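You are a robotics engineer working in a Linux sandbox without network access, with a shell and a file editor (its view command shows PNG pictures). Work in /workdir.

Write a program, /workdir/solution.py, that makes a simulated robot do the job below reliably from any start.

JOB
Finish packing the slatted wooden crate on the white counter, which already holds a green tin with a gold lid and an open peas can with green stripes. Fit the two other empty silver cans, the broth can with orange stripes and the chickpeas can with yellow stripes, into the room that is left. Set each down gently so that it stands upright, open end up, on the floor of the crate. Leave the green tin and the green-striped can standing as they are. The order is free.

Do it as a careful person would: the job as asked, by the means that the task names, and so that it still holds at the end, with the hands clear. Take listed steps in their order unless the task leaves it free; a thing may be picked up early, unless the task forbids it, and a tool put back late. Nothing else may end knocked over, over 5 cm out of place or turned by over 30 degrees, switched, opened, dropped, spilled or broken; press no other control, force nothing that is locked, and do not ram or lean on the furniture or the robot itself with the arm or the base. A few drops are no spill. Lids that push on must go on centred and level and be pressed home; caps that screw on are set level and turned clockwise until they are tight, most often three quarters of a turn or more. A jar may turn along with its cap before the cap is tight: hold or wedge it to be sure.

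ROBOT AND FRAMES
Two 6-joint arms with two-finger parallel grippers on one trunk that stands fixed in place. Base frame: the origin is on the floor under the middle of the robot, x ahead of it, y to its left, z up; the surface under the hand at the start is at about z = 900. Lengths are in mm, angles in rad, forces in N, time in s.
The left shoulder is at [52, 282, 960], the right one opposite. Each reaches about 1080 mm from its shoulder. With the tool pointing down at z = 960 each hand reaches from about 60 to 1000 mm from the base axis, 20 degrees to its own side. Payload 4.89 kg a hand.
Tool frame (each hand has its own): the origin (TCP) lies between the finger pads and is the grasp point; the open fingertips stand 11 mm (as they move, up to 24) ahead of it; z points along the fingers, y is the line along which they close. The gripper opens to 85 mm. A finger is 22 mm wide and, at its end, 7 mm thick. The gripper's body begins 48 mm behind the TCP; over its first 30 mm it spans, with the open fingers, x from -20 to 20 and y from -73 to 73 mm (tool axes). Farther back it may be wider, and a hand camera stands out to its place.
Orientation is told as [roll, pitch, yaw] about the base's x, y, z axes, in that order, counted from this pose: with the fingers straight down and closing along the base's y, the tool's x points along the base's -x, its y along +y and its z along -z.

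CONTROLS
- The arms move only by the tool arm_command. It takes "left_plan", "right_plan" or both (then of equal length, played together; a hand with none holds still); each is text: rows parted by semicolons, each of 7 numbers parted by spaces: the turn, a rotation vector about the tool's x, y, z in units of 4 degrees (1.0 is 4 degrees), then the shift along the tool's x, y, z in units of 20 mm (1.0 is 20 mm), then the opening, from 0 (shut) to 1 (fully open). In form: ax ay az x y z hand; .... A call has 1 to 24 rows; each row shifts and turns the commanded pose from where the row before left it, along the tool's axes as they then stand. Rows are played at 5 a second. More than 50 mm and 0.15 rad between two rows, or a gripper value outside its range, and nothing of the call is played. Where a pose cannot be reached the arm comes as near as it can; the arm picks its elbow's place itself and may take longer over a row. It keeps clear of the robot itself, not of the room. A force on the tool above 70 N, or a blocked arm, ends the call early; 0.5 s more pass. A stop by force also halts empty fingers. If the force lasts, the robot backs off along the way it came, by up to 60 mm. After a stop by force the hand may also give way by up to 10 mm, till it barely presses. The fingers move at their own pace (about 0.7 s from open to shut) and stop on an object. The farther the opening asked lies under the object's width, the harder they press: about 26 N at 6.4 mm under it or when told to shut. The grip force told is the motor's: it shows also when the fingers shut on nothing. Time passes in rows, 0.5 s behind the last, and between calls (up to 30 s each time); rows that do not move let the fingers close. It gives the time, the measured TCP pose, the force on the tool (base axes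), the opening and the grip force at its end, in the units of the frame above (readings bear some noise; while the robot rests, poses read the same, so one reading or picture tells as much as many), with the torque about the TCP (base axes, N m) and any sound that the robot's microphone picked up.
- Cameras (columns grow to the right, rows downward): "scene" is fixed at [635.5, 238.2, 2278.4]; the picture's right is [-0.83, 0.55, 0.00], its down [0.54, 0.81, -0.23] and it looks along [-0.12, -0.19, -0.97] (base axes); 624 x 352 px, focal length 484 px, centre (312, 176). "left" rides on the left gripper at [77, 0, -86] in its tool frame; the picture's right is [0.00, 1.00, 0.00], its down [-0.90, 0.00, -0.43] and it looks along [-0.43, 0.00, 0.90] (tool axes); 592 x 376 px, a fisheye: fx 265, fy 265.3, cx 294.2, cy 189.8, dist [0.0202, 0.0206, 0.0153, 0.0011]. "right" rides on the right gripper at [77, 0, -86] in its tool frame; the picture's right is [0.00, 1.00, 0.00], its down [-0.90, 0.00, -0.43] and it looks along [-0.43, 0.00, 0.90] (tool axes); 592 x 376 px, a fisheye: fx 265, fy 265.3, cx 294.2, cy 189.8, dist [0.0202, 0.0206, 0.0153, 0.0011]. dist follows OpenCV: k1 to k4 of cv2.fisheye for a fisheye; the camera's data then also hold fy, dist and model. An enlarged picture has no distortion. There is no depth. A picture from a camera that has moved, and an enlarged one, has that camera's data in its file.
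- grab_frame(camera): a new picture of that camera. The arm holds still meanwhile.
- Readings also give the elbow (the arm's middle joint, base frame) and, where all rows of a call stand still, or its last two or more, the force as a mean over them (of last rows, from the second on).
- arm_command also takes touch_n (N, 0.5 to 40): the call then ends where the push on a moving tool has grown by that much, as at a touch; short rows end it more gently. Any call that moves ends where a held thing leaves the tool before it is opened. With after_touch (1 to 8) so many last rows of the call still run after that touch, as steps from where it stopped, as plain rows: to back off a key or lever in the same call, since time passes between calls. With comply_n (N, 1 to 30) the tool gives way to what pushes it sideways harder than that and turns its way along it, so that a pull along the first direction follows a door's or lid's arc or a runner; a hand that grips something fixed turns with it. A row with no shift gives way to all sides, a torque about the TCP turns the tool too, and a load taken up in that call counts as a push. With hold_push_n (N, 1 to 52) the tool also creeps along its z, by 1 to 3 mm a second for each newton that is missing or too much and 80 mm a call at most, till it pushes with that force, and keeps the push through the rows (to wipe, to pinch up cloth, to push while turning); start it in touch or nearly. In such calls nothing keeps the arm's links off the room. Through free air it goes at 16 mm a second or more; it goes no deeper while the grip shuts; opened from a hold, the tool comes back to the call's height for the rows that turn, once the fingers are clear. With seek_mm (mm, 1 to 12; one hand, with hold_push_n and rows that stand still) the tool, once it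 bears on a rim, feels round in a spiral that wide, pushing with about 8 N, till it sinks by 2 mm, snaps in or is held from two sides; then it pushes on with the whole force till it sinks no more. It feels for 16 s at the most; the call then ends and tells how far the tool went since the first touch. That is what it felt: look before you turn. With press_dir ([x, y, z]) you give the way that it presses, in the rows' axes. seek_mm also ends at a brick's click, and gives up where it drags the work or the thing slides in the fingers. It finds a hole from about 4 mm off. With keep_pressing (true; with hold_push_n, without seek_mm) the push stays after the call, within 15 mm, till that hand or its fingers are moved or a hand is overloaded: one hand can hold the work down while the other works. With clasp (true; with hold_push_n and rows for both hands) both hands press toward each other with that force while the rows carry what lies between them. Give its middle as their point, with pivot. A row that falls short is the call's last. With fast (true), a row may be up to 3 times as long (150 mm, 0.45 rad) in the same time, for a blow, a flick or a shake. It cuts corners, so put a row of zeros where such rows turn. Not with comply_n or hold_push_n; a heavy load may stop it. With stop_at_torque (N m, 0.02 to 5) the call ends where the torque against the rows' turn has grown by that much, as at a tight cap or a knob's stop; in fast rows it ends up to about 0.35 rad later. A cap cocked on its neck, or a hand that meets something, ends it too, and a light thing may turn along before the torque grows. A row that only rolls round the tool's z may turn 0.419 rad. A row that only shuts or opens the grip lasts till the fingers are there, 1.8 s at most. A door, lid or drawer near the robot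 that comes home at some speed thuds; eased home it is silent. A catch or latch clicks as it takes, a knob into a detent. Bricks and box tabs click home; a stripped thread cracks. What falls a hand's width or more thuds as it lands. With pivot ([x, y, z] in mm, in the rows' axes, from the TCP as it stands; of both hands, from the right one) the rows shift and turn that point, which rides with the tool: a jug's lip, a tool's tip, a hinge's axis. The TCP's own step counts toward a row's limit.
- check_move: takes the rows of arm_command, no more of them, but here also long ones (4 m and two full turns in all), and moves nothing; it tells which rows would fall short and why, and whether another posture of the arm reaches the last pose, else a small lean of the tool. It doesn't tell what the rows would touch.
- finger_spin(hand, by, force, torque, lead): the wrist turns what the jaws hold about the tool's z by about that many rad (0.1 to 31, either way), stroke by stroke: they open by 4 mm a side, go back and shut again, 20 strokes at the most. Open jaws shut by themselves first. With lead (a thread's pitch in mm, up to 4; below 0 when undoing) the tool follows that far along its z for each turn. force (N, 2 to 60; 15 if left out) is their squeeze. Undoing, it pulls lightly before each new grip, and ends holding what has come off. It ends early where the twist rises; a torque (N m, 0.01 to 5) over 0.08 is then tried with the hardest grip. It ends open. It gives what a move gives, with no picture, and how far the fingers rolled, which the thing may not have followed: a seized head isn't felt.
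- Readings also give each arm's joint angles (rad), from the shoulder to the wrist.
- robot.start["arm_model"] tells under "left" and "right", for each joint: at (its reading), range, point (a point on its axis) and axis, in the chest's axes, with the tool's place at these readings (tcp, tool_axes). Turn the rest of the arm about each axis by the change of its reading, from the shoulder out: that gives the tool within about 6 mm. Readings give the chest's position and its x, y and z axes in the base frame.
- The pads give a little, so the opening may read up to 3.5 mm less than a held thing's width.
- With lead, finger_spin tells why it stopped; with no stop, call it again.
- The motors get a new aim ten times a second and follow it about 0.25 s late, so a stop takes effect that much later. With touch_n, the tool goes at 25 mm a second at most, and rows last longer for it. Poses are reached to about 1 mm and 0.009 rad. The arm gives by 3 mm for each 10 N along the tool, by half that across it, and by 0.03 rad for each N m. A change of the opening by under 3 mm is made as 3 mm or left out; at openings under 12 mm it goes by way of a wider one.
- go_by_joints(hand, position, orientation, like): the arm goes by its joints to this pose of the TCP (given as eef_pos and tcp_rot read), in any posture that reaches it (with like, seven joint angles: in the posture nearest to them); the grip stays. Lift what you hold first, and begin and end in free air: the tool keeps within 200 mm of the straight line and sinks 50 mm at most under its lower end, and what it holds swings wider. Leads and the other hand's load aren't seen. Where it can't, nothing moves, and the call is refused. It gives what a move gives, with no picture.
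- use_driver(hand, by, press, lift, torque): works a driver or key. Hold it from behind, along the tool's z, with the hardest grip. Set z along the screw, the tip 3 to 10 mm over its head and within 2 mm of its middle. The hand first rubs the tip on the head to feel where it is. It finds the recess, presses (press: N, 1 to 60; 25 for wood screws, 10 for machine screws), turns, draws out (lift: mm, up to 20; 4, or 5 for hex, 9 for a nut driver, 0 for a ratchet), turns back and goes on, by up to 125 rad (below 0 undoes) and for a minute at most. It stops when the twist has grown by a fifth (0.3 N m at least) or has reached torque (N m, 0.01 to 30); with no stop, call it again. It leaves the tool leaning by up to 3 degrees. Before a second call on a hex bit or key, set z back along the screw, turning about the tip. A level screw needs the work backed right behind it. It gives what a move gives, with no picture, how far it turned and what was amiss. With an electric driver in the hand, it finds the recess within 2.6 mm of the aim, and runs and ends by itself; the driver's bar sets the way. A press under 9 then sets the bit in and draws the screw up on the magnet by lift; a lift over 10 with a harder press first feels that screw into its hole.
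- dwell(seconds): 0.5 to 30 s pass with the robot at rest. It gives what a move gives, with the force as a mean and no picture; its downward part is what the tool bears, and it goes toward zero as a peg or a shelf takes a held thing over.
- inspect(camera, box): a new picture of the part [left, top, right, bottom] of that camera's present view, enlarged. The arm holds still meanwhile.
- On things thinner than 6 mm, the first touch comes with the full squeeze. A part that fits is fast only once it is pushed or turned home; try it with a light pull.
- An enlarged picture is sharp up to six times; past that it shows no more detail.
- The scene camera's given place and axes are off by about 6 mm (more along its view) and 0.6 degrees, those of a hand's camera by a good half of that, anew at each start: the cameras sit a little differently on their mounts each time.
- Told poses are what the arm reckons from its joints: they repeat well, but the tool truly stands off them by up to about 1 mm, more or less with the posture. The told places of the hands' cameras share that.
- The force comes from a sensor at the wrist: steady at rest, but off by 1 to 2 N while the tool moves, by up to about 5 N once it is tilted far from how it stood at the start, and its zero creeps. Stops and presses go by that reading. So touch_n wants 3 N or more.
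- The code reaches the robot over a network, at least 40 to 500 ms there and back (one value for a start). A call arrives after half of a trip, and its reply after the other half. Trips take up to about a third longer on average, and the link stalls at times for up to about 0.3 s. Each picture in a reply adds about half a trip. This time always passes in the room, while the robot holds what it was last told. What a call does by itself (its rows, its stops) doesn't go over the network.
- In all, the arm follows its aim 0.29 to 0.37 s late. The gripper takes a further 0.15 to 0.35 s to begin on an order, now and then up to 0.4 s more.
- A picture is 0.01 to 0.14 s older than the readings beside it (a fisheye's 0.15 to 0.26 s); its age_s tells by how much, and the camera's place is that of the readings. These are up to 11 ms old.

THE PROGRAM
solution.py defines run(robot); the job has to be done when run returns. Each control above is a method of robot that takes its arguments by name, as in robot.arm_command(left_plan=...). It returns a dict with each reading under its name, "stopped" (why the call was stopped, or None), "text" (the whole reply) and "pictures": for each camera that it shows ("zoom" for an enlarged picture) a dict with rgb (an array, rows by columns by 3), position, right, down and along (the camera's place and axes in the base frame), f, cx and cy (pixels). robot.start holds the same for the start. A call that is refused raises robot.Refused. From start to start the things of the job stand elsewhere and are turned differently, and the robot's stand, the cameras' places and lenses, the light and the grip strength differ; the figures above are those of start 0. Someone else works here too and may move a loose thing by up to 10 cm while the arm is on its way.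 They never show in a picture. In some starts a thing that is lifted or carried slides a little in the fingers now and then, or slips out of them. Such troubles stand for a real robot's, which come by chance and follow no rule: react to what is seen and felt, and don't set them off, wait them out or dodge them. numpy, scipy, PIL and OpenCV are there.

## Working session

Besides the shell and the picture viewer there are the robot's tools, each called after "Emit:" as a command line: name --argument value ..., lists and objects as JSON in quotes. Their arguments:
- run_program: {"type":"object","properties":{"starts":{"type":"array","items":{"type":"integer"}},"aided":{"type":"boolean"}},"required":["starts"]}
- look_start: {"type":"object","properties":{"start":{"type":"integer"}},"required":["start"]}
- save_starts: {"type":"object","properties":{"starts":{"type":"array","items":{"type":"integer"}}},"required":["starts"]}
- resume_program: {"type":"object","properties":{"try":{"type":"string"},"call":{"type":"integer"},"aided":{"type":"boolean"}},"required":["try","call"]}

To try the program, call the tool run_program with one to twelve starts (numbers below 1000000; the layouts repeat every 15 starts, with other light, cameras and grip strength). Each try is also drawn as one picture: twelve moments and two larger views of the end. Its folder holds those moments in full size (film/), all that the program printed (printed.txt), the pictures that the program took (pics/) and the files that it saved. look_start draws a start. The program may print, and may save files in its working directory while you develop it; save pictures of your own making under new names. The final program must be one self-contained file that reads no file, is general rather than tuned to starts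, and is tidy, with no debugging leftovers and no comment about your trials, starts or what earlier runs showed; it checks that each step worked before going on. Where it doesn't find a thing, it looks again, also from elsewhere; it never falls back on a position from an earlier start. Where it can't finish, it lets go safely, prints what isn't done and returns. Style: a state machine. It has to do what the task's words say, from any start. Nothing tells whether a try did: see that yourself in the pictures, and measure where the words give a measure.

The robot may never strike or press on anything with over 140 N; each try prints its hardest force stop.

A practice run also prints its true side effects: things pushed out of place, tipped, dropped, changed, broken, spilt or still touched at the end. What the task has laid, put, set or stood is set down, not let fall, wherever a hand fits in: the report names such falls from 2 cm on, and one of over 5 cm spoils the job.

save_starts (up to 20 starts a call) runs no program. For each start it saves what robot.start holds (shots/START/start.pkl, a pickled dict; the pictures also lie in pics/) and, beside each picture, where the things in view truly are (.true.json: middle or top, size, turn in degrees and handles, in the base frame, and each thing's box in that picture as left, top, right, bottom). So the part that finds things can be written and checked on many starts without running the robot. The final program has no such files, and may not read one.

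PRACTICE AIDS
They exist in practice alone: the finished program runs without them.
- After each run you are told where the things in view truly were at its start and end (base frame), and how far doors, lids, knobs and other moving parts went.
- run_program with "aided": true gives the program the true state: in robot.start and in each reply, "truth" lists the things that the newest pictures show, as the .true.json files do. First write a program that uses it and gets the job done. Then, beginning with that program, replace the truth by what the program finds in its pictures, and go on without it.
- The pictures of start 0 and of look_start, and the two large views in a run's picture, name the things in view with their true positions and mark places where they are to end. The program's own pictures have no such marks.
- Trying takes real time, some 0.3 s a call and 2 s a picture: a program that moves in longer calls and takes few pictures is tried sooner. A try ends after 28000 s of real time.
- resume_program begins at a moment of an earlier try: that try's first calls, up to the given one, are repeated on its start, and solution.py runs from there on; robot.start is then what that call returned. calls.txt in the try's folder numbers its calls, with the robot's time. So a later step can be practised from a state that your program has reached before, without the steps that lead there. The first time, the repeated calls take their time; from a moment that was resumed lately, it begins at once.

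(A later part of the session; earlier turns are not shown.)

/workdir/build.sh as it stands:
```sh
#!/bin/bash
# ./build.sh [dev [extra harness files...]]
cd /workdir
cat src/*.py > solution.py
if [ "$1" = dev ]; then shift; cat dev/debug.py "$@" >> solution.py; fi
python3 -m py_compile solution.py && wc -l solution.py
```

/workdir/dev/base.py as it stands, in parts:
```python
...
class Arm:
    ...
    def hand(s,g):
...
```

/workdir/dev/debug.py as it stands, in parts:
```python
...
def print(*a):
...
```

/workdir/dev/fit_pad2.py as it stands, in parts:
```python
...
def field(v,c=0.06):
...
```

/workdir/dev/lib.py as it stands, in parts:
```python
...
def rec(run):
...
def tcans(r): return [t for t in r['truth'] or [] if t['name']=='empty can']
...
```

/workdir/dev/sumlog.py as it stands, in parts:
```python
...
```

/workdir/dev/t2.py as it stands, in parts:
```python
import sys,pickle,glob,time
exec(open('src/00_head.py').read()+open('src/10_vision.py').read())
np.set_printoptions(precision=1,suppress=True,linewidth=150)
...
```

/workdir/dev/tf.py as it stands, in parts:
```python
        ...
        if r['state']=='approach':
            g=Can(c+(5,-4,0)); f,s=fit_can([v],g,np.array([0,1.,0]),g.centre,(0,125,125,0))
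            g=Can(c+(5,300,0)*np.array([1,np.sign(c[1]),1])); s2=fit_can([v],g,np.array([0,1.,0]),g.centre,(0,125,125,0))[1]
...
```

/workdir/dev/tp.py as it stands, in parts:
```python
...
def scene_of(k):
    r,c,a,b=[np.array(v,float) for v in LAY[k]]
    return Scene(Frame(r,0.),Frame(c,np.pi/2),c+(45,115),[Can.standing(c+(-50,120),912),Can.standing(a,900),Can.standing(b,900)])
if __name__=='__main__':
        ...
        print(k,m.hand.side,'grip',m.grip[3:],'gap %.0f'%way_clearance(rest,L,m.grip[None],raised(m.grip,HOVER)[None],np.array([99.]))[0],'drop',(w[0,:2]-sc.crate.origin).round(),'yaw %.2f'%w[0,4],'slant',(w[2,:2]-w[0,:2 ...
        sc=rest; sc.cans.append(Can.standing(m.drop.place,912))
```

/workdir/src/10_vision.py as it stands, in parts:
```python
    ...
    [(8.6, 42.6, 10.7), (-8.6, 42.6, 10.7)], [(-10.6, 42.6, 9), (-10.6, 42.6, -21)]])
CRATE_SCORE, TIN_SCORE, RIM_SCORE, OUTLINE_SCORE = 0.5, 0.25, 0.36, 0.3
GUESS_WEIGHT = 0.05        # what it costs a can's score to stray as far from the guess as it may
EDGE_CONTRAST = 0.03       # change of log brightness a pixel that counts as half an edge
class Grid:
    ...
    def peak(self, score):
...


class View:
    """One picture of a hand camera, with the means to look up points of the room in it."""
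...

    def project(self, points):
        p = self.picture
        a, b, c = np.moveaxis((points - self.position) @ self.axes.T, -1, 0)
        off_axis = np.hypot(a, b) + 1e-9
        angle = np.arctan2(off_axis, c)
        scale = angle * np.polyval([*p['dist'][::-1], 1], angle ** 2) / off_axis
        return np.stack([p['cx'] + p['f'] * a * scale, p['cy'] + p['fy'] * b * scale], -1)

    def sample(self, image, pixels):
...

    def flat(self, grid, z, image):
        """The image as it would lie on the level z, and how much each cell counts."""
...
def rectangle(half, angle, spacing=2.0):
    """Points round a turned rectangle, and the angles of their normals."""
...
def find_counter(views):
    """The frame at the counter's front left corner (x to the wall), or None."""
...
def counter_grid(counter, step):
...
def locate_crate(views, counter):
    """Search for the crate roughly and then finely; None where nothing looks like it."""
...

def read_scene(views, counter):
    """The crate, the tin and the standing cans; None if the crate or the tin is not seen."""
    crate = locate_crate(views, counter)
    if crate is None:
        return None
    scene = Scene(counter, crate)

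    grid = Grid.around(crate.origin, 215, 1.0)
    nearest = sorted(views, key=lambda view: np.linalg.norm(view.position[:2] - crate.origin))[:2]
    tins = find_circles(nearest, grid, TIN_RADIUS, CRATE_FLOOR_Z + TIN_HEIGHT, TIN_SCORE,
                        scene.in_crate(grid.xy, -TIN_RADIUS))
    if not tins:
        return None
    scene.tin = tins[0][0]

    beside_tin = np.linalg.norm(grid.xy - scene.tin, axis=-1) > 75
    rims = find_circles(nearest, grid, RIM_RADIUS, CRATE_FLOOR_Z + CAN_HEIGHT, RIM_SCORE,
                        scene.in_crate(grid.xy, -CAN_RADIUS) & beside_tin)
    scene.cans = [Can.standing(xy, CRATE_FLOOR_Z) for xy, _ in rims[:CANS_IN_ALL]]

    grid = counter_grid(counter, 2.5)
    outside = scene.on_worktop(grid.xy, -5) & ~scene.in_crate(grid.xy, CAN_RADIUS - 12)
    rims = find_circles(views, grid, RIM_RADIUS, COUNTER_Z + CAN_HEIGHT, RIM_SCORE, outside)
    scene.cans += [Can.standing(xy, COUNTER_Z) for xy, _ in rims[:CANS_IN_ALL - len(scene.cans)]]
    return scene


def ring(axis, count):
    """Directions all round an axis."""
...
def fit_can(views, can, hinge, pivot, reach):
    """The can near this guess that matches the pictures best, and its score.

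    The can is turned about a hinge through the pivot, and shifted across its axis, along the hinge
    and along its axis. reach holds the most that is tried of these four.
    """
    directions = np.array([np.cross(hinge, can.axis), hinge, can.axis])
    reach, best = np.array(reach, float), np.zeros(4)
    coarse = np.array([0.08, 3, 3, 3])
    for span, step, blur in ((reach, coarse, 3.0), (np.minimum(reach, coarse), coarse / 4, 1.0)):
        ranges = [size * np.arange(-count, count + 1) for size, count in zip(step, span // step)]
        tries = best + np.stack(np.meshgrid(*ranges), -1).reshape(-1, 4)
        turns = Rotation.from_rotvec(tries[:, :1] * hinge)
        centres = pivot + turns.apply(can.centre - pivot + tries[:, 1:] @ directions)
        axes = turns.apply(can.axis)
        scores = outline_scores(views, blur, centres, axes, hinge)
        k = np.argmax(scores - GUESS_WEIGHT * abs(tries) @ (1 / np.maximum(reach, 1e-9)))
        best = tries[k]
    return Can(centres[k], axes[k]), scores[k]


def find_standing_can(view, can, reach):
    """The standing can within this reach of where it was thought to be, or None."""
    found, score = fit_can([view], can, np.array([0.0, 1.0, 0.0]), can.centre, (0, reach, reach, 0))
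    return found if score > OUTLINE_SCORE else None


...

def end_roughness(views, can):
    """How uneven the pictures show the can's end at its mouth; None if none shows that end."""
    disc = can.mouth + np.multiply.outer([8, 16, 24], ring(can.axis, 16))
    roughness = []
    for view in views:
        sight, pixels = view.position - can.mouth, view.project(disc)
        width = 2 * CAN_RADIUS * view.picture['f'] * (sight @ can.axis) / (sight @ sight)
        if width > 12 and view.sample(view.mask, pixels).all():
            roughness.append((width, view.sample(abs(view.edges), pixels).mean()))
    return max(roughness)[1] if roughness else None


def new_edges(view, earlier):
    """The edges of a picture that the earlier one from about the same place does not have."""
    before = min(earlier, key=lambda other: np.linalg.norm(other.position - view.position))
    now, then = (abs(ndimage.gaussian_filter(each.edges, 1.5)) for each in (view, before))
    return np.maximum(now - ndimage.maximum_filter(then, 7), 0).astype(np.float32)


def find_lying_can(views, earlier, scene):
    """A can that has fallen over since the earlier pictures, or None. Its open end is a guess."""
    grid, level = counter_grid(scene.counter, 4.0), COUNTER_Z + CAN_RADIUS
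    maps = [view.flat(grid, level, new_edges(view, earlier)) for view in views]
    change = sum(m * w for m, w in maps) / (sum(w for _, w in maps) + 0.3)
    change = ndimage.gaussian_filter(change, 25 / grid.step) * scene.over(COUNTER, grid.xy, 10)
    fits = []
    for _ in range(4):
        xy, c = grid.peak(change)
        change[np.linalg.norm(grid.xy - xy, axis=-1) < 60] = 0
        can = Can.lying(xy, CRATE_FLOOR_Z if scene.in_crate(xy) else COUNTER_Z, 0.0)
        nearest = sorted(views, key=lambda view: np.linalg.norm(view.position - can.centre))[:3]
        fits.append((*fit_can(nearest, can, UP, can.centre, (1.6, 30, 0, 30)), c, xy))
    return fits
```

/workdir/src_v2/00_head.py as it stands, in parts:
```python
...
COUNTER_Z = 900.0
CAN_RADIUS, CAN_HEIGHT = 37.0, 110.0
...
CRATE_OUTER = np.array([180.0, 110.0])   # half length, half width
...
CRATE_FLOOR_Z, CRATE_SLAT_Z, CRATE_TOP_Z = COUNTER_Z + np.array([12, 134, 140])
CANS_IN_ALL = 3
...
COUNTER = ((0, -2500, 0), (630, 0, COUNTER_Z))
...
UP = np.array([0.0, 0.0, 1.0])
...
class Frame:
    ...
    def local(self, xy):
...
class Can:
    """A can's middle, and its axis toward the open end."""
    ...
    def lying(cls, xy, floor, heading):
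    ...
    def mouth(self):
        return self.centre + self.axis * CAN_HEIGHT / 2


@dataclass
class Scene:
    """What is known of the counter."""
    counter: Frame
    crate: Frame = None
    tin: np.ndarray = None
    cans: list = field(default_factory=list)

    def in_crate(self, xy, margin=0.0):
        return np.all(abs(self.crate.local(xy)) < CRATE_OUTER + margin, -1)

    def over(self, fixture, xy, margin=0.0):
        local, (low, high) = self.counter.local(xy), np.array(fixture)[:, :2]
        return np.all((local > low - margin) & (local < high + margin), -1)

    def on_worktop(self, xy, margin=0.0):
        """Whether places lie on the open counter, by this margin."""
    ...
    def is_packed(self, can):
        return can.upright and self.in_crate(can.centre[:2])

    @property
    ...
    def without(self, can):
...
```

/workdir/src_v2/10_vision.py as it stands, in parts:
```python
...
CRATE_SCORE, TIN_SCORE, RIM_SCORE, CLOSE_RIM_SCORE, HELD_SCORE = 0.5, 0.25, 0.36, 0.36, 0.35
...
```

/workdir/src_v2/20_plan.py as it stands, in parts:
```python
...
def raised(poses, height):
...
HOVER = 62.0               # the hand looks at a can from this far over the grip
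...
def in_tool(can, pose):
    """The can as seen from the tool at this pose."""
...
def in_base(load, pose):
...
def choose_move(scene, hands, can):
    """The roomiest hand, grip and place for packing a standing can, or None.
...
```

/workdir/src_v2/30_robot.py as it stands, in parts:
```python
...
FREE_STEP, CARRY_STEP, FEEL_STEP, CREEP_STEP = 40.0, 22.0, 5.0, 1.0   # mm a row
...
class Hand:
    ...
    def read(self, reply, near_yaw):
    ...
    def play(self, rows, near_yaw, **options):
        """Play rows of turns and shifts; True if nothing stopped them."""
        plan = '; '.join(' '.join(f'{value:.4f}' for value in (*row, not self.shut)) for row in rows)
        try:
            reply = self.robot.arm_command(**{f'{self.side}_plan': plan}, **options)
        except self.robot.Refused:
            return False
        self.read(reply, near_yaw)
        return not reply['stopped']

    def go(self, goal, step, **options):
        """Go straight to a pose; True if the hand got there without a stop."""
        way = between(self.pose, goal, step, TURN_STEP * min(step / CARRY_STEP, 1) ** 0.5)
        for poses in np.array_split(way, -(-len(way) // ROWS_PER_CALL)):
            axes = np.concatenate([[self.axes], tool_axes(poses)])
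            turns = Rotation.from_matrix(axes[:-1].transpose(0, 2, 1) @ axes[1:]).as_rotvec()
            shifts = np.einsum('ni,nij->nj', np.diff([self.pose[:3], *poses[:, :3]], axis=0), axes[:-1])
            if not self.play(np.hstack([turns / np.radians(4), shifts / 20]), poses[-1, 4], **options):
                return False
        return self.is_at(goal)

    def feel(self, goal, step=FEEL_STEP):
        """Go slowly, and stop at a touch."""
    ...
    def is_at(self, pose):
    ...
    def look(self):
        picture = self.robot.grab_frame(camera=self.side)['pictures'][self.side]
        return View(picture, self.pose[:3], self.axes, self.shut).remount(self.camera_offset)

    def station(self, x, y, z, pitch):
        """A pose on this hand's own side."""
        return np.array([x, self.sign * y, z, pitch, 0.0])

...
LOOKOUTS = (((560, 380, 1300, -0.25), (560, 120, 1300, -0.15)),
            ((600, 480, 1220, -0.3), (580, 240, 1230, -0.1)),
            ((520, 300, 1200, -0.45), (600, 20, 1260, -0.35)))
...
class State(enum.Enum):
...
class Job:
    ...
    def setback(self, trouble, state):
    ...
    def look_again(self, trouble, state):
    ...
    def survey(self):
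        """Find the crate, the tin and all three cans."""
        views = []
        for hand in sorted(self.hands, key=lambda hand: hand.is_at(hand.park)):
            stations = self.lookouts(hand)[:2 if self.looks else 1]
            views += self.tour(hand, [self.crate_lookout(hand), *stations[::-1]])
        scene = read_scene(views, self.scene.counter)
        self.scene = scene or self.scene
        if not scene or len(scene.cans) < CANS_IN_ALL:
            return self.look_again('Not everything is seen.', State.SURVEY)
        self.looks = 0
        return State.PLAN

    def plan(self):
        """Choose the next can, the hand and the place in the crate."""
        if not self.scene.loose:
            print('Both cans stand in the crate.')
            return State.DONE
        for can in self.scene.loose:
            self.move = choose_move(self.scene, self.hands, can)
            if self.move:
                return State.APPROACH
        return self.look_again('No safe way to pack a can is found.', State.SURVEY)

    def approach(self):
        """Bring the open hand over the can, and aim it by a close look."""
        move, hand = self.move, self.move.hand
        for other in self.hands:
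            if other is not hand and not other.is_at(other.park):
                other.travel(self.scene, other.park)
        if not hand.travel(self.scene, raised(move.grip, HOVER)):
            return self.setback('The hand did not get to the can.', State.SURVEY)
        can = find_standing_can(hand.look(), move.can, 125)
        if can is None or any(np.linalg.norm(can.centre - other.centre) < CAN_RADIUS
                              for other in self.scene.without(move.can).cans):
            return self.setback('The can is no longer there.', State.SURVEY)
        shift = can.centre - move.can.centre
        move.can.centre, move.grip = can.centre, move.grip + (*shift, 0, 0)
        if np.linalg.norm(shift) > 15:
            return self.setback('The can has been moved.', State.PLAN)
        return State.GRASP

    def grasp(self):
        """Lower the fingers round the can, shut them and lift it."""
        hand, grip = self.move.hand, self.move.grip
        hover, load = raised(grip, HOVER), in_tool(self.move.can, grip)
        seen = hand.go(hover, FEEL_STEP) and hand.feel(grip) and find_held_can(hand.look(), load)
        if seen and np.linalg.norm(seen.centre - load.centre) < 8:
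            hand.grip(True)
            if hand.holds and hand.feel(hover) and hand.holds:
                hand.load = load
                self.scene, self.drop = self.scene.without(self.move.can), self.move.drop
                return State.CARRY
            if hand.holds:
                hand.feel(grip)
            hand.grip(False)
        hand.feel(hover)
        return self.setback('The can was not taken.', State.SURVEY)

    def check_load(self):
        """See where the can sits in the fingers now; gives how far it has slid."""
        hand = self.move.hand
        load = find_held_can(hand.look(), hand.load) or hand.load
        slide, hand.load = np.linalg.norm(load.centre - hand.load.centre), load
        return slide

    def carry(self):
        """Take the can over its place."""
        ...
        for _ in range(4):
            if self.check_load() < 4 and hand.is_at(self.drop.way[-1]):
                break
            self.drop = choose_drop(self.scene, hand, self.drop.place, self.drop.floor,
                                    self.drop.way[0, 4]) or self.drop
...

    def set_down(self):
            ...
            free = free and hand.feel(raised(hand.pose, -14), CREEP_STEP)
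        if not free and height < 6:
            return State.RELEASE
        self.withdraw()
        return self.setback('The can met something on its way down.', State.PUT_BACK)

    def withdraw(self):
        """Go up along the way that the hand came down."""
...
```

```bash
cd /workdir && python3 - <<'E'
p='src/10_vision.py'; s=open(p).read()
a=s.index("\n\ndef end_roughness")
open('dev/lying_draft.py','w').write(s[a:]); s=s[:a]
a=s.index("def find_standing_can")
s=s[:a]+'''def find_standing_can(view, can):
    """The standing can near where it was thought to be, or None."""
    found, score = fit_can([view], can, np.array([0.0, 1.0, 0.0]), can.centre, (0, 57, 57, 0))
    return found if score > STANDING_SCORE else None


def find_held_can(view, can):
    """The can between the fingers, where it may have slid or swung; None if it is not seen."""
    found, score = fit_can([view], can, view.tool[:, 1], view.tcp, (0.5, 9, 2.5, 36))
    return found if score > HELD_SCORE else None
'''
s=s.replace("CRATE_SCORE, TIN_SCORE, RIM_SCORE, OUTLINE_SCORE = 0.5, 0.25, 0.36, 0.3","CRATE_SCORE, TIN_SCORE, RIM_SCORE, STANDING_SCORE, HELD_SCORE = 0.5, 0.25, 0.36, 0.3, 0.18")
s=s.replace('''def read_scene(views, counter):
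    """The crate, the tin and the standing cans; None if the crate or the tin is not seen."""
    crate = locate_crate(views, counter)
    if crate is None:
        return None
    scene = Scene(counter, crate)
''','''def read_scene(views, known):
    """The crate, the tin and the standing cans; None if the crate or the tin is not seen."""
    crate = locate_crate(views, known.counter)
    if crate is None:
        return None
    scene = replace(known, crate=crate)
''').replace("    grid = counter_grid(counter, 2.5)","    grid = counter_grid(scene.counter, 2.5)")
open(p,'w').write(s)

p='src/00_head.py'; s=open(p).read()
s=s.replace('''        return self.centre + self.axis * CAN_HEIGHT / 2
''','''        return self.centre + self.axis * CAN_HEIGHT / 2

    @property
    def foot(self):
        return self.centre - self.axis * CAN_HEIGHT / 2

    @property
    def tilt(self):
        return np.arccos(min(self.axis[2], 1.0))

    @property
    def lowest(self):
        return self.foot[2] - CAN_RADIUS * np.sin(self.tilt)
''')
s=s.replace('''    """What is known of the counter."""''','''    """What is known of the counter. seats are the places, in the crate's frame, where the cans
    that count as packed stand: the one that was there, and those that were set down."""''')
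s=s.replace('''    cans: list = field(default_factory=list)
''','''    cans: list = field(default_factory=list)
    seats: list = field(default_factory=list)
''')
s=s.replace('''        return can.upright and self.in_crate(can.centre[:2])
''','''        place = self.crate.local(can.centre[:2])
        return (can.upright and self.in_crate(can.centre[:2])
                and any(np.linalg.norm(place - seat) < CAN_RADIUS for seat in self.seats))
''')
open(p,'w').write(s)

p='src/30_robot.py'; s=open(p).read()
s=s.replace('''        """Go straight to a pose; True if the hand got there without a stop."""
        way =''','''        """Go straight to a pose, and make up for falling short; True if nothing stopped the hand."""
        for _ in range(2):
            if not self.follow(goal, step, **options):
                return False
            if self.is_at(goal):
                return True
        return False

    def follow(self, goal, step, **options):
        way =''').replace('''                return False
        return self.is_at(goal)
''','''                return False
        return True
''')
s=s.replace("View(picture, self.pose[:3], self.axes, self.shut)","View(picture, self.pose[:3], self.axes)")
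s=s.replace('''        scene = read_scene(views, self.scene.counter)
        self.scene = scene or self.scene
        if not scene or len(scene.cans) < CANS_IN_ALL:
            return self.look_again('Not everything is seen.', State.SURVEY)
        self.looks = 0
        return State.PLAN
''','''        scene = read_scene(views, self.scene)
        if scene and not scene.seats:
            inside = [can.centre[:2] for can in scene.cans if scene.in_crate(can.centre[:2])]
            scene = replace(scene, seats=[scene.crate.local(inside[0])]) if len(inside) == 1 else None
        if not scene:
            return self.look_again('The crate and what it holds are not seen.', State.SURVEY)
        self.scene = scene
        if len(scene.cans) < CANS_IN_ALL and self.looks < len(LOOKOUTS):
            return self.look_again('A can is not seen.', State.SURVEY)
        return State.PLAN
''')
s=s.replace('''        if not self.scene.loose:
            print('Both cans stand in the crate.')
            return State.DONE
        for can in self.scene.loose:
            self.move = choose_move(self.scene, self.hands, can)
            if self.move:
                return State.APPROACH
        return self.look_again('No safe way to pack a can is found.', State.SURVEY)
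''','''        scene = self.scene
        if len(scene.packed) == CANS_IN_ALL:
            print('Both cans stand in the crate.')
            return State.DONE
        if not scene.loose:
            return State.GIVE_UP
        for can in scene.loose:
            self.move = choose_move(scene, self.hands, can)
            if self.move:
                self.looks = 0
                return State.APPROACH
        if self.looks and len(scene.seats) > 1:
            scene.seats.pop()
            return self.setback('The can that was packed first is in the way.', State.PLAN)
        return self.look_again('No safe way to pack a can is found.', State.SURVEY)
''')
s=s.replace('''        can = find_standing_can(hand.look(), move.can, 125)
        if can is None or any(np.linalg.norm(can.centre - other.centre) < CAN_RADIUS
                              for other in self.scene.without(move.can).cans):
''','''        can = find_standing_can(hand.look(), move.can)
        if can is None:
''')
s=s.replace('''        hand, grip = self.move.hand, self.move.grip
        hover, load = raised(grip, HOVER), in_tool(self.move.can, grip)
        seen = hand.go(hover, FEEL_STEP) and hand.feel(grip) and find_held_can(hand.look(), load)
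        if seen and np.linalg.norm(seen.centre - load.centre) < 8:
''','''        hand, can, grip = self.move.hand, self.move.can, self.move.grip
        hover = raised(grip, HOVER)
        seen = hand.go(hover, FEEL_STEP) and hand.feel(grip) and find_held_can(hand.look(), can)
        if seen and np.linalg.norm(seen.centre - can.centre) < 10:
''').replace('''                hand.load = load
                self.scene, self.drop = self.scene.without(self.move.can), self.move.drop''','''                hand.load = in_tool(can, grip)
                self.scene, self.drop = self.scene.without(can), self.move.drop''')
a=s.index("    def check_load"); b=s.index("    def carry")
s=s[:a]+s[b:]
s=s.replace('''    def station(self''','''    def check_load(self):
        """See how the can sits in the fingers now; gives how far its foot has shifted."""
        was = in_base(self.load, self.pose)
        can = find_held_can(self.look(), was) or was
        self.load = in_tool(can, self.pose)
        return np.linalg.norm(can.foot - was.foot)

    def station(self''')
s=s.replace("if self.check_load() < 4 and","if hand.check_load() < 6 and")
s=s.replace('''            self.check_load()
            height = in_base(hand.load, hand.pose).centre[2] - CAN_HEIGHT / 2 - self.drop.floor
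''','''            hand.check_load()
            can = in_base(hand.load, hand.pose)
            if can.tilt > 0.15:
                self.withdraw()
                return self.setback('The can has swung in the fingers.', State.CARRY)
            height = can.lowest - self.drop.floor
''')
s=s.replace('''        if not free and height < 6:
            return State.RELEASE
''','''        if not free and height < 9:
            if self.drop.floor == CRATE_FLOOR_Z:
                self.scene.seats.append(self.scene.crate.local(can.centre[:2]))
            return State.RELEASE
''')
open(p,'w').write(s)
E
sed -i 's/Can.standing(b,900)\])/Can.standing(b,900)],[np.array([120.,50])])/; s/sc=rest; sc.cans.append/sc=rest; sc.seats.append(sc.crate.local(m.drop.place)); sc.cans.append/' dev/tp.py
sed -i 's/RIM_RADIUS=//' dev/tf.py; sed -i 's/(0,125,125,0)/(0,57,57,0)/g' dev/tf.py
python3 dev/tp.py 0 4; python3 dev/tf.py 011 | tail -n 3; ./build.sh dev; sed -n '/def set_down/,/def withdraw/p' src/30_robot.py
```

```text
0 left grip [0.   1.05] gap 44 drop [0. 6.] yaw 1.05 slant [0. 0.] gap 25 legs 3 rgap 23 t 1.4
0 right grip [ 0.   -1.31] gap 58 drop [   0. -102.] yaw -1.31 slant [0. 0.] gap 25 legs 2 rgap 23 t 0.2
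4 left grip [ 0.6  -2.62] gap 69 drop [ 40. -76.] yaw -3.14 slant [-104.   -0.] gap 12 legs 2 rgap 19 t 1.6
4 right grip [0.5  2.88] gap 67 drop [-14.  -8.] yaw 2.88 slant [-44.  12.] gap 12 legs 2 rgap 12 t 0.6
011_start62 set_down p0.0 [-0.1 -0.4 -1.5] tilt 1/1 s 0.30
approach 23 rms [1.18 0.   0.  ] mean [1.01 0.   0.  ] score [0.38 0.43 0.5 ] false 0.21035248230380324
held 117 rms [1.74 1.86 0.85] mean [ 1.51 -0.08  0.3 ] score [0.22 0.3  0.42] false 0.0
1237 solution.py
    def set_down(self):
        """Lower the can until it touches, and see that what it touches is the floor."""
        hand = self.move.hand
        free = hand.feel(self.drop.way[1])
        for _ in range(4):
            if not hand.holds:
                return self.setback('The can has slipped out of the fingers.', State.RELEASE)
            hand.check_load()
            can = in_base(hand.load, hand.pose)
            if can.tilt > 0.15:
                self.withdraw()
                return self.setback('The can has swung in the fingers.', State.CARRY)
            height = can.lowest - self.drop.floor
            if not free:
                break
            free = height < 6 or hand.feel(raised(hand.pose, 5 - height))
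            free = free and hand.feel(raised(hand.pose, -14), CREEP_STEP)
        if not free and height < 9:
            if self.drop.floor == CRATE_FLOOR_Z:
                self.scene.seats.append(self.scene.crate.local(can.centre[:2]))
            return State.RELEASE
        self.withdraw()
        return self.setback('The can met something on its way down.', State.PUT_BACK)

    def withdraw(self):
```

```bash
cd /workdir && sed -i 's/if not free and height < 9:/if not free and height < 12:/' src/30_robot.py && ./build.sh dev
```

```text
1237 solution.py
```

Emit:
run_program --starts '[84,85,86,87,88,89,90,91,92,93,94,95]' --aided true

```text
start 84: the program ran to its end; ended at 188 s after 94 calls; force stops 0; side effects: none; picture: runs/014_start84/film.png
truly, at the start (base frame, mm): empty can middle [654.0, -336.0, 955.0], turned 41.0 degrees; crate top [660.0, 8.0, 912.0], turned -90.0 degrees; empty can middle [491.0, 161.0, 955.0], turned -102.0 degrees; empty can middle [610.0, 128.0, 967.0], turned -90.0 degrees; tea tin middle [705.0, 123.0, 969.0], turned -90.0 degrees; tin lid middle [705.0, 123.0, 1024.0], turned -90.0 degrees; slatted crate middle [660.0, 8.0, 970.0], turned -90.0 degrees
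truly, at the end (base frame, mm): empty can middle [659.0, 15.0, 967.0], turned 41.0 degrees; crate top [660.0, 8.0, 912.0], turned -90.0 degrees; empty can middle [659.0, -94.0, 967.0], turned -163.0 degrees; empty can middle [610.0, 128.0, 967.0], turned -90.0 degrees; tea tin middle [705.0, 123.0, 969.0], turned -90.0 degrees
truly, parts that move: cutlery top drawer slides from 0 (shut) to 400 (open) mm: 0 at the start, 0 to 0 on the way, 0 at the end; tea drawer slides from 0 (shut) to 400 (open) mm: 0 at the start, 0 to 0 on the way, 0 at the end
[187] Both cans stand in the crate.

start 85: the program ran to its end; ended at 227 s after 103 calls; force stops 0; side effects: none; picture: runs/014_start85/film.png
truly, at the start (base frame, mm): empty can middle [706.0, -335.0, 955.0], turned -106.0 degrees; crate top [819.0, -50.0, 912.0], turned -90.0 degrees; empty can middle [731.0, 205.0, 955.0], turned -53.0 degrees; empty can middle [769.0, 70.0, 967.0], turned -90.0 degrees; tea tin middle [864.0, 65.0, 969.0], turned -90.0 degrees; tin lid middle [864.0, 65.0, 1024.0], turned -90.0 degrees; slatted crate middle [819.0, -50.0, 970.0], turned -90.0 degrees; tea drawer middle [723.0, 265.0, 754.0], slid to 0.0 (shut 0.0, open 400.0)
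truly, at the end (base frame, mm): empty can middle [860.0, -124.0, 967.0], turned -92.0 degrees; empty can middle [781.0, -72.0, 967.0], turned 72.0 degrees; empty can middle [769.0, 70.0, 967.0], turned -90.0 degrees; tea tin middle [864.0, 65.0, 969.0], turned -90.0 degrees
truly, parts that move: tea drawer slides from 0 (shut) to 400 (open) mm: 0 at the start, 0 to 0 on the way, 0 at the end; cutlery top drawer slides from 0 (shut) to 400 (open) mm: 0 at the start, 0 to 0 on the way, 0 at the end; left cafe curtain slides from 0 (shut) to 300 (open) mm: 0 at the start, 0 to 0 on the way, 0 at the end; grinder switch turns from -28 (shut) to 28 (open) degrees: -28 at the start, -28 to -28 on the way, -28 at the end
[226] Both cans stand in the crate.

start 86: the program ran to its end; ended at 185 s after 95 calls; force stops 0; side effects: none; picture: runs/014_start86/film.png
truly, at the start (base frame, mm): empty can middle [728.0, -221.0, 955.0], turned -17.0 degrees; crate top [660.0, 47.0, 912.0], turned -90.0 degrees; empty can middle [598.0, 315.0, 955.0], turned -90.0 degrees; empty can middle [610.0, 167.0, 967.0], turned -90.0 degrees; tea tin middle [705.0, 162.0, 969.0], turned -90.0 degrees; tin lid middle [705.0, 162.0, 1024.0], turned -90.0 degrees; slatted crate middle [660.0, 47.0, 970.0], turned -90.0 degrees; tea drawer middle [673.0, 315.0, 754.0], slid to 0.0 (shut 0.0, open 400.0); dosing cup middle [800.0, 545.0, 939.0], turned -90.0 degrees; grinder switch middle [870.0, 484.0, 954.0], turned to -28.0 degrees (shut -28.0, open 28.0); coffee grinder middle [830.0, 545.0, 988.0], turned -90.0 degrees
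truly, at the end (base frame, mm): empty can middle [660.0, 46.0, 967.0], turned -4.0 degrees; crate top [660.0, 47.0, 912.0], turned -90.0 degrees; empty can middle [659.0, -58.0, 967.0], turned -89.0 degrees; empty can middle [610.0, 167.0, 967.0], turned -90.0 degrees; tea tin middle [705.0, 162.0, 969.0], turned -90.0 degrees
truly, parts that move: tea drawer slides from 0 (shut) to 400 (open) mm: 0 at the start, 0 to 0 on the way, 0 at the end; grinder switch turns from -28 (shut) to 28 (open) degrees: -28 at the start, -28 to -28 on the way, -28 at the end; cutlery top drawer slides from 0 (shut) to 400 (open) mm: 0 at the start, 0 to 0 on the way, 0 at the end; left cafe curtain slides from 0 (shut) to 300 (open) mm: 0 at the start, 0 to 0 on the way, 0 at the end
[184] Both cans stand in the crate.

start 87: the program ran to its end; ended at 217 s after 94 calls; force stops 0; side effects: none; picture: runs/014_start87/film.png
truly, at the start (base frame, mm): empty can middle [648.0, -286.0, 955.0], turned 47.0 degrees; crate top [616.0, 50.0, 912.0], turned -90.0 degrees; empty can middle [516.0, 372.0, 955.0], turned -179.0 degrees; empty can middle [566.0, 170.0, 967.0], turned -90.0 degrees; tea tin middle [661.0, 165.0, 969.0], turned -90.0 degrees; tin lid middle [661.0, 165.0, 1024.0], turned -90.0 degrees; slatted crate middle [616.0, 50.0, 970.0], turned -90.0 degrees
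truly, at the end (base frame, mm): empty can middle [615.0, -54.0, 967.0], turned 48.0 degrees; crate top [616.0, 50.0, 912.0], turned -90.0 degrees; empty can middle [615.0, 55.0, 967.0], turned -178.0 degrees; empty can middle [566.0, 170.0, 967.0], turned -90.0 degrees; tea tin middle [661.0, 165.0, 969.0], turned -90.0 degrees
truly, parts that move: tea drawer slides from 0 (shut) to 400 (open) mm: 0 at the start, 0 to 0 on the way, 0 at the end; grinder switch turns from -28 (shut) to 28 (open) degrees: -28 at the start, -28 to -28 on the way, -28 at the end; cutlery top drawer slides from 0 (shut) to 400 (open) mm: 0 at the start, 0 to 0 on the way, 0 at the end
[216] Both cans stand in the crate.

start 88: the program ran to its end; ended at 195 s after 97 calls; force stops 0; side effects: none; picture: runs/014_start88/film.png
truly, at the start (base frame, mm): empty can middle [504.0, -165.0, 955.0], turned -168.0 degrees; crate top [610.0, 81.0, 912.0], turned -90.0 degrees; empty can middle [722.0, 358.0, 955.0], turned 126.0 degrees; empty can middle [560.0, 201.0, 967.0], turned -90.0 degrees; tea tin middle [655.0, 196.0, 969.0], turned -90.0 degrees; tin lid middle [655.0, 196.0, 1024.0], turned -90.0 degrees; slatted crate middle [610.0, 81.0, 970.0], turned -90.0 degrees
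truly, at the end (base frame, mm): empty can middle [608.0, 88.0, 967.0], turned -168.0 degrees; crate top [610.0, 81.0, 912.0], turned -90.0 degrees; empty can middle [610.0, -21.0, 967.0], turned 66.0 degrees; empty can middle [560.0, 201.0, 967.0], turned -90.0 degrees; tea tin middle [655.0, 196.0, 969.0], turned -90.0 degrees
truly, parts that move: grinder switch turns from -28 (shut) to 28 (open) degrees: -28 at the start, -28 to -28 on the way, -28 at the end; left cafe curtain slides from 0 (shut) to 300 (open) mm: 0 at the start, 0 to 0 on the way, 0 at the end; cutlery top drawer slides from 0 (shut) to 400 (open) mm: 0 at the start, 0 to 0 on the way, 0 at the end; tea drawer slides from 0 (shut) to 400 (open) mm: 0 at the start, 0 to 0 on the way, 0 at the end
[194] Both cans stand in the crate.

start 89: the program ran to its end; ended at 199 s after 97 calls; force stops 0; side effects: none; picture: runs/014_start89/film.png
truly, at the start (base frame, mm): empty can middle [698.0, -249.0, 955.0], turned 145.0 degrees; crate top [876.0, 0.0, 912.0], turned -90.0 degrees; empty can middle [757.0, 278.0, 955.0], turned -103.0 degrees; empty can middle [826.0, 120.0, 967.0], turned -90.0 degrees; tea tin middle [921.0, 115.0, 969.0], turned -90.0 degrees; tin lid middle [921.0, 115.0, 1024.0], turned -90.0 degrees; slatted crate middle [876.0, 0.0, 970.0], turned -90.0 degrees; cutlery top drawer middle [724.0, -185.0, 754.0], slid to 0.0 (shut 0.0, open 400.0); tea drawer middle [723.0, 315.0, 754.0], slid to 0.0 (shut 0.0, open 400.0)
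truly, at the end (base frame, mm): empty can middle [914.0, -91.0, 967.0], turned 145.0 degrees; crate top [876.0, 0.0, 912.0], turned -90.0 degrees; empty can middle [837.0, -38.0, 967.0], turned -105.0 degrees; empty can middle [826.0, 120.0, 967.0], turned -90.0 degrees; tea tin middle [921.0, 115.0, 969.0], turned -90.0 degrees
truly, parts that move: cutlery top drawer slides from 0 (shut) to 400 (open) mm: 0 at the start, 0 to 0 on the way, 0 at the end; tea drawer slides from 0 (shut) to 400 (open) mm: 0 at the start, 0 to 0 on the way, 0 at the end; left cafe curtain slides from 0 (shut) to 300 (open) mm: 0 at the start, 0 to 0 on the way, 0 at the end; grinder switch turns from -28 (shut) to 28 (open) degrees: -28 at the start, -28 to -28 on the way, -28 at the end
[198] Both cans stand in the crate.

start 90: the program ran to its end; ended at 197 s after 93 calls; force stops 0; side effects: none; picture: runs/014_start90/film.png
truly, at the start (base frame, mm): empty can middle [668.0, -305.0, 955.0], turned -47.0 degrees; crate top [660.0, 41.0, 912.0], turned -90.0 degrees; empty can middle [546.0, 343.0, 955.0], turned 47.0 degrees; empty can middle [610.0, 161.0, 967.0], turned -90.0 degrees; tea tin middle [705.0, 156.0, 969.0], turned -90.0 degrees; tin lid middle [705.0, 156.0, 1024.0], turned -90.0 degrees; dosing cup middle [800.0, 545.0, 939.0], turned -90.0 degrees; grinder switch middle [870.0, 484.0, 954.0], turned to -28.0 degrees (shut -28.0, open 28.0); coffee grinder middle [830.0, 545.0, 988.0], turned -90.0 degrees; slatted crate middle [660.0, 41.0, 970.0], turned -90.0 degrees; tea drawer middle [673.0, 315.0, 754.0], slid to 0.0 (shut 0.0, open 400.0)
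truly, at the end (base frame, mm): empty can middle [659.0, -61.0, 967.0], turned -47.0 degrees; crate top [660.0, 41.0, 912.0], turned -90.0 degrees; empty can middle [659.0, 49.0, 967.0], turned 48.0 degrees; empty can middle [610.0, 161.0, 967.0], turned -90.0 degrees; tea tin middle [705.0, 156.0, 969.0], turned -90.0 degrees
truly, parts that move: grinder switch turns from -28 (shut) to 28 (open) degrees: -28 at the start, -28 to -28 on the way, -28 at the end; tea drawer slides from 0 (shut) to 400 (open) mm: 0 at the start, 0 to 0 on the way, 0 at the end; cutlery top drawer slides from 0 (shut) to 400 (open) mm: 0 at the start, 0 to 0 on the way, 0 at the end
[196] Both cans stand in the crate.

start 91: the program ran to its end; ended at 211 s after 93 calls; force stops 0; side effects: none; picture: runs/014_start91/film.png
truly, at the start (base frame, mm): empty can middle [615.0, -365.0, 955.0], turned -103.0 degrees; crate top [660.0, 11.0, 912.0], turned -90.0 degrees; empty can middle [771.0, 262.0, 955.0], turned -144.0 degrees; empty can middle [610.0, 131.0, 967.0], turned -90.0 degrees; tea tin middle [705.0, 126.0, 969.0], turned -90.0 degrees; tin lid middle [705.0, 126.0, 1024.0], turned -90.0 degrees; slatted crate middle [660.0, 11.0, 970.0], turned -90.0 degrees
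truly, at the end (base frame, mm): empty can middle [663.0, 16.0, 967.0], turned -106.0 degrees; crate top [660.0, 11.0, 912.0], turned -90.0 degrees; empty can middle [676.0, -94.0, 967.0], turned -144.0 degrees; empty can middle [610.0, 131.0, 967.0], turned -90.0 degrees; tea tin middle [705.0, 126.0, 969.0], turned -90.0 degrees
truly, parts that move: cutlery top drawer slides from 0 (shut) to 400 (open) mm: 0 at the start, 0 to 0 on the way, 0 at the end; tea drawer slides from 0 (shut) to 400 (open) mm: 0 at the start, 0 to 0 on the way, 0 at the end
[210] Both cans stand in the crate.

start 92: the program ran to its end; ended at 217 s after 95 calls; force stops 0; side effects: none; picture: runs/014_start92/film.png
truly, at the start (base frame, mm): empty can middle [634.0, -310.0, 955.0], turned -40.0 degrees; crate top [596.0, -50.0, 912.0], turned -90.0 degrees; empty can middle [638.0, 298.0, 955.0], turned 105.0 degrees; empty can middle [546.0, 70.0, 967.0], turned -90.0 degrees; tea tin middle [641.0, 65.0, 969.0], turned -90.0 degrees; tin lid middle [641.0, 65.0, 1024.0], turned -90.0 degrees; slatted crate middle [596.0, -50.0, 970.0], turned -90.0 degrees
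truly, at the end (base frame, mm): empty can middle [594.0, -45.0, 967.0], turned -48.0 degrees; crate top [596.0, -50.0, 912.0], turned -90.0 degrees; empty can middle [596.0, -141.0, 967.0], turned 105.0 degrees; empty can middle [546.0, 70.0, 967.0], turned -90.0 degrees; tea tin middle [641.0, 65.0, 969.0], turned -90.0 degrees
truly, parts that move: cutlery top drawer slides from 0 (shut) to 400 (open) mm: 0 at the start, 0 to 0 on the way, 0 at the end; tea drawer slides from 0 (shut) to 400 (open) mm: 0 at the start, 0 to 0 on the way, 0 at the end; grinder switch turns from -28 (shut) to 28 (open) degrees: -28 at the start, -28 to -28 on the way, -28 at the end
[216] Both cans stand in the crate.

start 93: the program ran to its end; ended at 198 s after 96 calls; force stops 0; side effects: none; picture: runs/014_start93/film.png
truly, at the start (base frame, mm): empty can middle [596.0, -136.0, 955.0], turned -158.0 degrees; crate top [710.0, 154.0, 912.0], turned -90.0 degrees; empty can middle [894.0, 357.0, 955.0], turned 19.0 degrees; empty can middle [660.0, 274.0, 967.0], turned -90.0 degrees; tea tin middle [755.0, 269.0, 969.0], turned -90.0 degrees; tin lid middle [755.0, 269.0, 1024.0], turned -90.0 degrees; slatted crate middle [710.0, 154.0, 970.0], turned -90.0 degrees; tea drawer middle [723.0, 315.0, 754.0], slid to 0.0 (shut 0.0, open 400.0)
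truly, at the end (base frame, mm): empty can middle [708.0, 160.0, 967.0], turned -156.0 degrees; empty can middle [708.0, 63.0, 967.0], turned 50.0 degrees; empty can middle [660.0, 274.0, 967.0], turned -90.0 degrees; tea tin middle [755.0, 269.0, 969.0], turned -90.0 degrees
truly, parts that move: tea drawer slides from 0 (shut) to 400 (open) mm: 0 at the start, 0 to 0 on the way, 0 at the end; grinder switch turns from -28 (shut) to 28 (open) degrees: -28 at the start, -28 to -28 on the way, -28 at the end; cutlery top drawer slides from 0 (shut) to 400 (open) mm: 0 at the start, 0 to 0 on the way, 0 at the end; coffee maker lid turns from 0 (shut) to 95 (open) degrees: -0 at the start, -0 to -0 on the way, -0 at the end
[197] Both cans stand in the crate.

start 94: the program ran to its end; ended at 192 s after 99 calls; force stops 0; side effects: none; picture: runs/014_start94/film.png
truly, at the start (base frame, mm): empty can middle [635.0, -170.0, 955.0], turned -57.0 degrees; crate top [859.0, 50.0, 912.0], turned -90.0 degrees; empty can middle [609.0, 289.0, 955.0], turned 170.0 degrees; empty can middle [809.0, 170.0, 967.0], turned -90.0 degrees; tea tin middle [904.0, 165.0, 969.0], turned -90.0 degrees; cutlery top drawer middle [674.0, -135.0, 754.0], slid to 0.0 (shut 0.0, open 400.0); tin lid middle [904.0, 165.0, 1024.0], turned -90.0 degrees; slatted crate middle [859.0, 50.0, 970.0], turned -90.0 degrees
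truly, at the end (base frame, mm): empty can middle [847.0, -25.0, 967.0], turned -42.0 degrees; crate top [859.0, 50.0, 912.0], turned -90.0 degrees; empty can middle [916.0, 30.0, 967.0], turned 170.0 degrees; empty can middle [809.0, 170.0, 967.0], turned -90.0 degrees; tea tin middle [904.0, 165.0, 969.0], turned -90.0 degrees
truly, parts that move: cutlery top drawer slides from 0 (shut) to 400 (open) mm: 0 at the start, 0 to 0 on the way, 0 at the end; left cafe curtain slides from 0 (shut) to 300 (open) mm: 0 at the start, 0 to 0 on the way, 0 at the end; tea drawer slides from 0 (shut) to 400 (open) mm: 0 at the start, 0 to 0 on the way, 0 at the end; grinder switch turns from -28 (shut) to 28 (open) degrees: -28 at the start, -28 to -28 on the way, -28 at the end
[191] Both cans stand in the crate.

start 95: the program ran to its end; ended at 212 s after 94 calls; force stops 0; side effects: none; picture: runs/014_start95/film.png
truly, at the start (base frame, mm): empty can middle [760.0, -275.0, 955.0], turned -2.0 degrees; crate top [660.0, 73.0, 912.0], turned -90.0 degrees; empty can middle [723.0, 315.0, 955.0], turned 160.0 degrees; empty can middle [610.0, 193.0, 967.0], turned -90.0 degrees; tea tin middle [705.0, 188.0, 969.0], turned -90.0 degrees; tin lid middle [705.0, 188.0, 1024.0], turned -90.0 degrees; slatted crate middle [660.0, 73.0, 970.0], turned -90.0 degrees
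truly, at the end (base frame, mm): empty can middle [659.0, 78.0, 967.0], turned 54.0 degrees; crate top [660.0, 73.0, 912.0], turned -90.0 degrees; empty can middle [659.0, -30.0, 967.0], turned 161.0 degrees; empty can middle [610.0, 193.0, 967.0], turned -90.0 degrees; tea tin middle [705.0, 188.0, 969.0], turned -90.0 degrees
truly, parts that move: grinder switch turns from -28 (shut) to 28 (open) degrees: -28 at the start, -28 to -28 on the way, -28 at the end; cutlery top drawer slides from 0 (shut) to 400 (open) mm: 0 at the start, 0 to 0 on the way, 0 at the end; left sink window crank turns from 0 (shut) to 1440 (open) degrees: 0 at the start, 0 to 0 on the way, 0 at the end; left cafe curtain slides from 0 (shut) to 300 (open) mm: 0 at the start, 0 to 0 on the way, 0 at the end; tea drawer slides from 0 (shut) to 400 (open) mm: 0 at the start, 0 to 0 on the way, 0 at the end
[211] Both cans stand in the crate.
```

```bash
cd /workdir && cat > dev/slides.py <<'E'
# true slides of the held can, per look: depth below TCP and tilt
import sys,glob,pickle,numpy as np
for d in sorted(glob.glob(f'/workdir/runs/{sys.argv[1]}_*')):
    try: R=pickle.load(open(d+'/rec.pkl','rb'))
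    except: continue
    out=[]; cur=[]
    for r in R:
        if r['state'] in('grasp','carry','set_down'):
            T=[t for t in r['truth'] or [] if t['name']=='empty can']
            if not T: continue
            t=min(T,key=lambda t:np.linalg.norm(t['centre']-r['tcp']))
            if r['state']=='grasp': cur=[]; out.append(cur); z0=r['tcp'][2]-t['centre'][2]
            else: cur.append((round(r['tcp'][2]-t['centre'][2]-z0),t['tilt']))
    if any(abs(a)>2 or b>2 for c in out for a,b in c): print(d[-12:],out)
E
python3 dev/slides.py '01[014]'; python3 dev/sumlog.py 014 | grep -E "STOP|!!"; grep -h "move " runs/014_start{85,89,94}/log.txt | cut -c1-100
```

```text
/010_start48 [[(2, 0), (7, 4), (7, 4), (7, 4), (8, 4)], [(0, 0), (0, 1), (0, 1), (0, 1)]]
/010_start50 [[(0, 1), (3, 1), (2, 1), (2, 1)], [(0, 1), (4, 1), (4, 2), (3, 1), (3, 1)]]
/011_start63 [[(2, 0), (2, 0), (3, 1), (3, 0)], [(1, 0), (0, 0), (1, 0), (1, 0)]]
/011_start64 [[(0, 1), (-2, 24), (-2, 25), (-3, 25), (-3, 25)]]
/014_start85 [[(1, 0), (0, 0), (0, 0), (1, 0)], [(1, 0), (0, 0), (4, 2), (4, 2)]]
/014_start92 [[(2, 0), (4, 1), (3, 2), (3, 1)], [(1, 0), (12, 1), (11, 0), (12, 1), (12, 0)]]
/014_start93 [[(3, 0), (6, 1), (6, 1), (6, 1)], [(0, 1), (0, 1), (1, 1), (0, 1)]]
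/014_start95 [[(0, 0), (2, 1), (3, 0), (3, 1)], [(1, 0), (1, 0), (0, 0), (1, 0)]]
  move right [ 704.   -335.    981.13    0.4     2.36] gap 22 drop [ 859.5 -125. ] [ 859.5  -125.   
  move left [729.   205.   981.13   0.4    1.05] gap 17 drop [778.5 -71. ] [ 778.5   -71.    993.13 
  move right [ 693.72 -251.26  985.64    0.6     2.62] gap 17 drop [914.72 -91.76] [ 914.72  -91.76 
  move left [756.22 273.74 983.49  -0.5    0.  ] gap 12 drop [835.22 -37.76] [ 835.22  -37.76  995.4
  move left [606.   290.   985.64  -0.6    0.52] gap 10 drop [914.5  29. ] [ 914.5    29.    997.64 
  move right [ 633.5  -170.    983.49    0.5     2.88] gap 14 drop [845.5 -25. ] [ 845.5   -25.    9
```

```bash
cd /workdir && rm -rf src_v2 && cp -r src src_v2 && python3 - <<'E'
p='src/10_vision.py'; s=open(p).read()
s=s.replace('''    coarse = np.array([0.08, 3, 3, 3])
''','''    coarse = np.array([0.027, 1, 1, 1]) * min(np.linalg.norm(v.position - can.centre) for v in views) / 45
''')
s=s.replace('''    def project(self, points):''','''    def hide(self, points):
        """Leave out the part of the picture that these points span."""
        cv2.fillConvexPoly(self.mask, cv2.convexHull(self.project(points).astype(np.int32)), 0)

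    def project(self, points):''')
s+='''

def new_edges(view, earlier):
    """The edges of a picture that the earlier one from the nearest place does not have."""
    before = min(earlier, key=lambda other: np.linalg.norm(other.position - view.position))
    now, then = (abs(ndimage.gaussian_filter(each.edges, 1.5)) for each in (view, before))
    return np.maximum(now - ndimage.maximum_filter(then, 7), 0)


def find_change(views, earlier, scene):
    """Where the counter has changed the most since the earlier pictures, away from known cans."""
    grid = counter_grid(scene.counter, 4.0)
    maps = [view.flat(grid, COUNTER_Z + CAN_RADIUS, new_edges(view, earlier)) for view in views]
    change = sum(m * w for m, w in maps) / (sum(w for _, w in maps) + 0.3)
    for can in scene.cans:
        change[np.linalg.norm(grid.xy - can.centre[:2], axis=-1) < CAN_RADIUS + 15] = 0
    return grid.peak(ndimage.gaussian_filter(change, 25 / grid.step) * scene.over(COUNTER, grid.xy, 10))[0]


def openness(views, can):
    """Above 0 if the end taken for the mouth looks uneven, below 0 if flat, and 0 if unseen."""
    disc = can.mouth + np.multiply.outer([8, 16, 24], ring(can.axis, 16))
    widest, verdict = 10.0, 0.0
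    for view in views:
        sight, pixels = view.position - can.mouth, view.project(disc)
        width = 2 * CAN_RADIUS * view.picture['f'] * (sight @ can.axis) / (sight @ sight)
        if width > widest and view.sample(view.mask, pixels).mean() > 0.9:
            widest, verdict = width, view.sample(abs(view.edges), pixels).mean() - OPEN_ROUGHNESS
    return verdict


def find_lying_can(views, scene, spot):
    """The can that lies near this spot, or None if it or its open end is not made out."""
    floor = CRATE_FLOOR_Z if scene.in_crate(spot) else COUNTER_Z
    if floor == COUNTER_Z:
        rim = scene.crate.origin + rectangle(CRATE_OUTER + 4, scene.crate.angle, 20.0)[0]
        for view in views:
            view.hide(np.array([(*xy, z) for xy in rim for z in (COUNTER_Z, CRATE_TOP_Z + 4)]))
    guess = Can.lying(spot, floor, 0.0)
    can, score = fit_can(views, guess, UP, guess.centre, (1.7, 75, 0, 75))
    ends = [can, Can(can.centre, -can.axis)]
    verdicts = [openness(views, end) for end in ends]
    return can, score, verdicts
'''
s=s.replace("GUESS_WEIGHT =","OPEN_ROUGHNESS = 0.2       # the mean edge strength from which a can's end counts as open\nGUESS_WEIGHT =",1)
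open(p,'w').write(s)
E
cat > dev/tl.py <<'E'
exec(open('/workdir/dev/lib.py').read())
ims=[]
for run in sys.argv[1:]:
    R=rec(run); steps=sorted({r['step'] for r in R if r['state']=='survey'})
    counter=find_counter([r['view'] for r in R if r['state']=='orient'][-6:])
    E=[r['view'] for r in R if r['step']<=steps[0]]
    for st in steps[1:4]:
        rs=[r for r in R if r['step']==st]; V=[r['view'] for r in rs]
        T=[t['centre'] for r in rs for t in tcans(r) if t['tilt']>45]
        if not T: continue
        sc=read_scene(V,Scene(counter)); t=time.time(); xy=find_change(V,E,sc)
        N=sorted(V,key=lambda v:np.linalg.norm(v.position[:2]-xy))[:3]
        c,s,vd=find_lying_can(N,sc,xy); t=time.time()-t
        print(run[-2:],'spot err %.0f'%np.linalg.norm(xy-T[0][:2]),'fit err',c.centre-T[0],c.axis,'s %.2f'%s,np.round(vd,2).tolist(),'%.0fs'%t)
E
(python3 dev/tl.py 013_start75 013_start76 > /tmp/a.txt 2>&1 &) ; python3 dev/tl.py 013_start77 013_start80 013_start81; cat /tmp/a.txt
```

```text
77 spot err 4 fit err [-18.4 -19.7   1. ] [ 1.  -0.1  0. ] s 0.29 [0.0, 0.0] 1s
77 spot err 2 fit err [-1.5 -3.   1. ] [ 0.5 -0.8  0. ] s 0.40 [0.0, 0.24] 1s
80 spot err 41 fit err [-0.5  0.5  1. ] [ 1.  -0.3  0. ] s 0.29 [0.0, -0.08] 0s
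80 spot err 44 fit err [-1.3  0.2  1. ] [ 1.  -0.3  0. ] s 0.33 [0.0, -0.08] 1s
80 spot err 36 fit err [60.6 31.7  1. ] [0.6 0.8 0. ] s 0.21 [0.0, 0.16] 1s
81 spot err 59 fit err [-3.5 -2.   1. ] [0.9 0.4 0. ] s 0.42 [0.0, -0.05] 1s
81 spot err 51 fit err [-2.6 -3.1  1. ] [0.9 0.3 0. ] s 0.42 [0.0, -0.04] 1s
81 spot err 64 fit err [-4.6 -2.5  1. ] [0.9 0.3 0. ] s 0.44 [0.0, -0.1] 1s
75 spot err 33 fit err [-34.4  63.7   1. ] [1.  0.1 0. ] s 0.39 [0.0, 0.0] 1s
75 spot err 35 fit err [-3.4 40.8  1. ] [1.  0.1 0. ] s 0.33 [0.0, 0.0] 1s
75 spot err 30 fit err [-0.1  1.9  1. ] [1.  0.1 0. ] s 0.41 [0.0, 0.47] 1s
76 spot err 21 fit err [24.   5.9  2. ] [1.  0.2 0. ] s 0.37 [0.0, 0.0] 1s
76 spot err 21 fit err [19.8  7.   2. ] [1.  0.1 0. ] s 0.31 [0.0, 0.0] 1s
76 spot err 20 fit err [19.6  9.1  2. ] [1.  0.1 0. ] s 0.17 [0.0, 0.0] 1s
```

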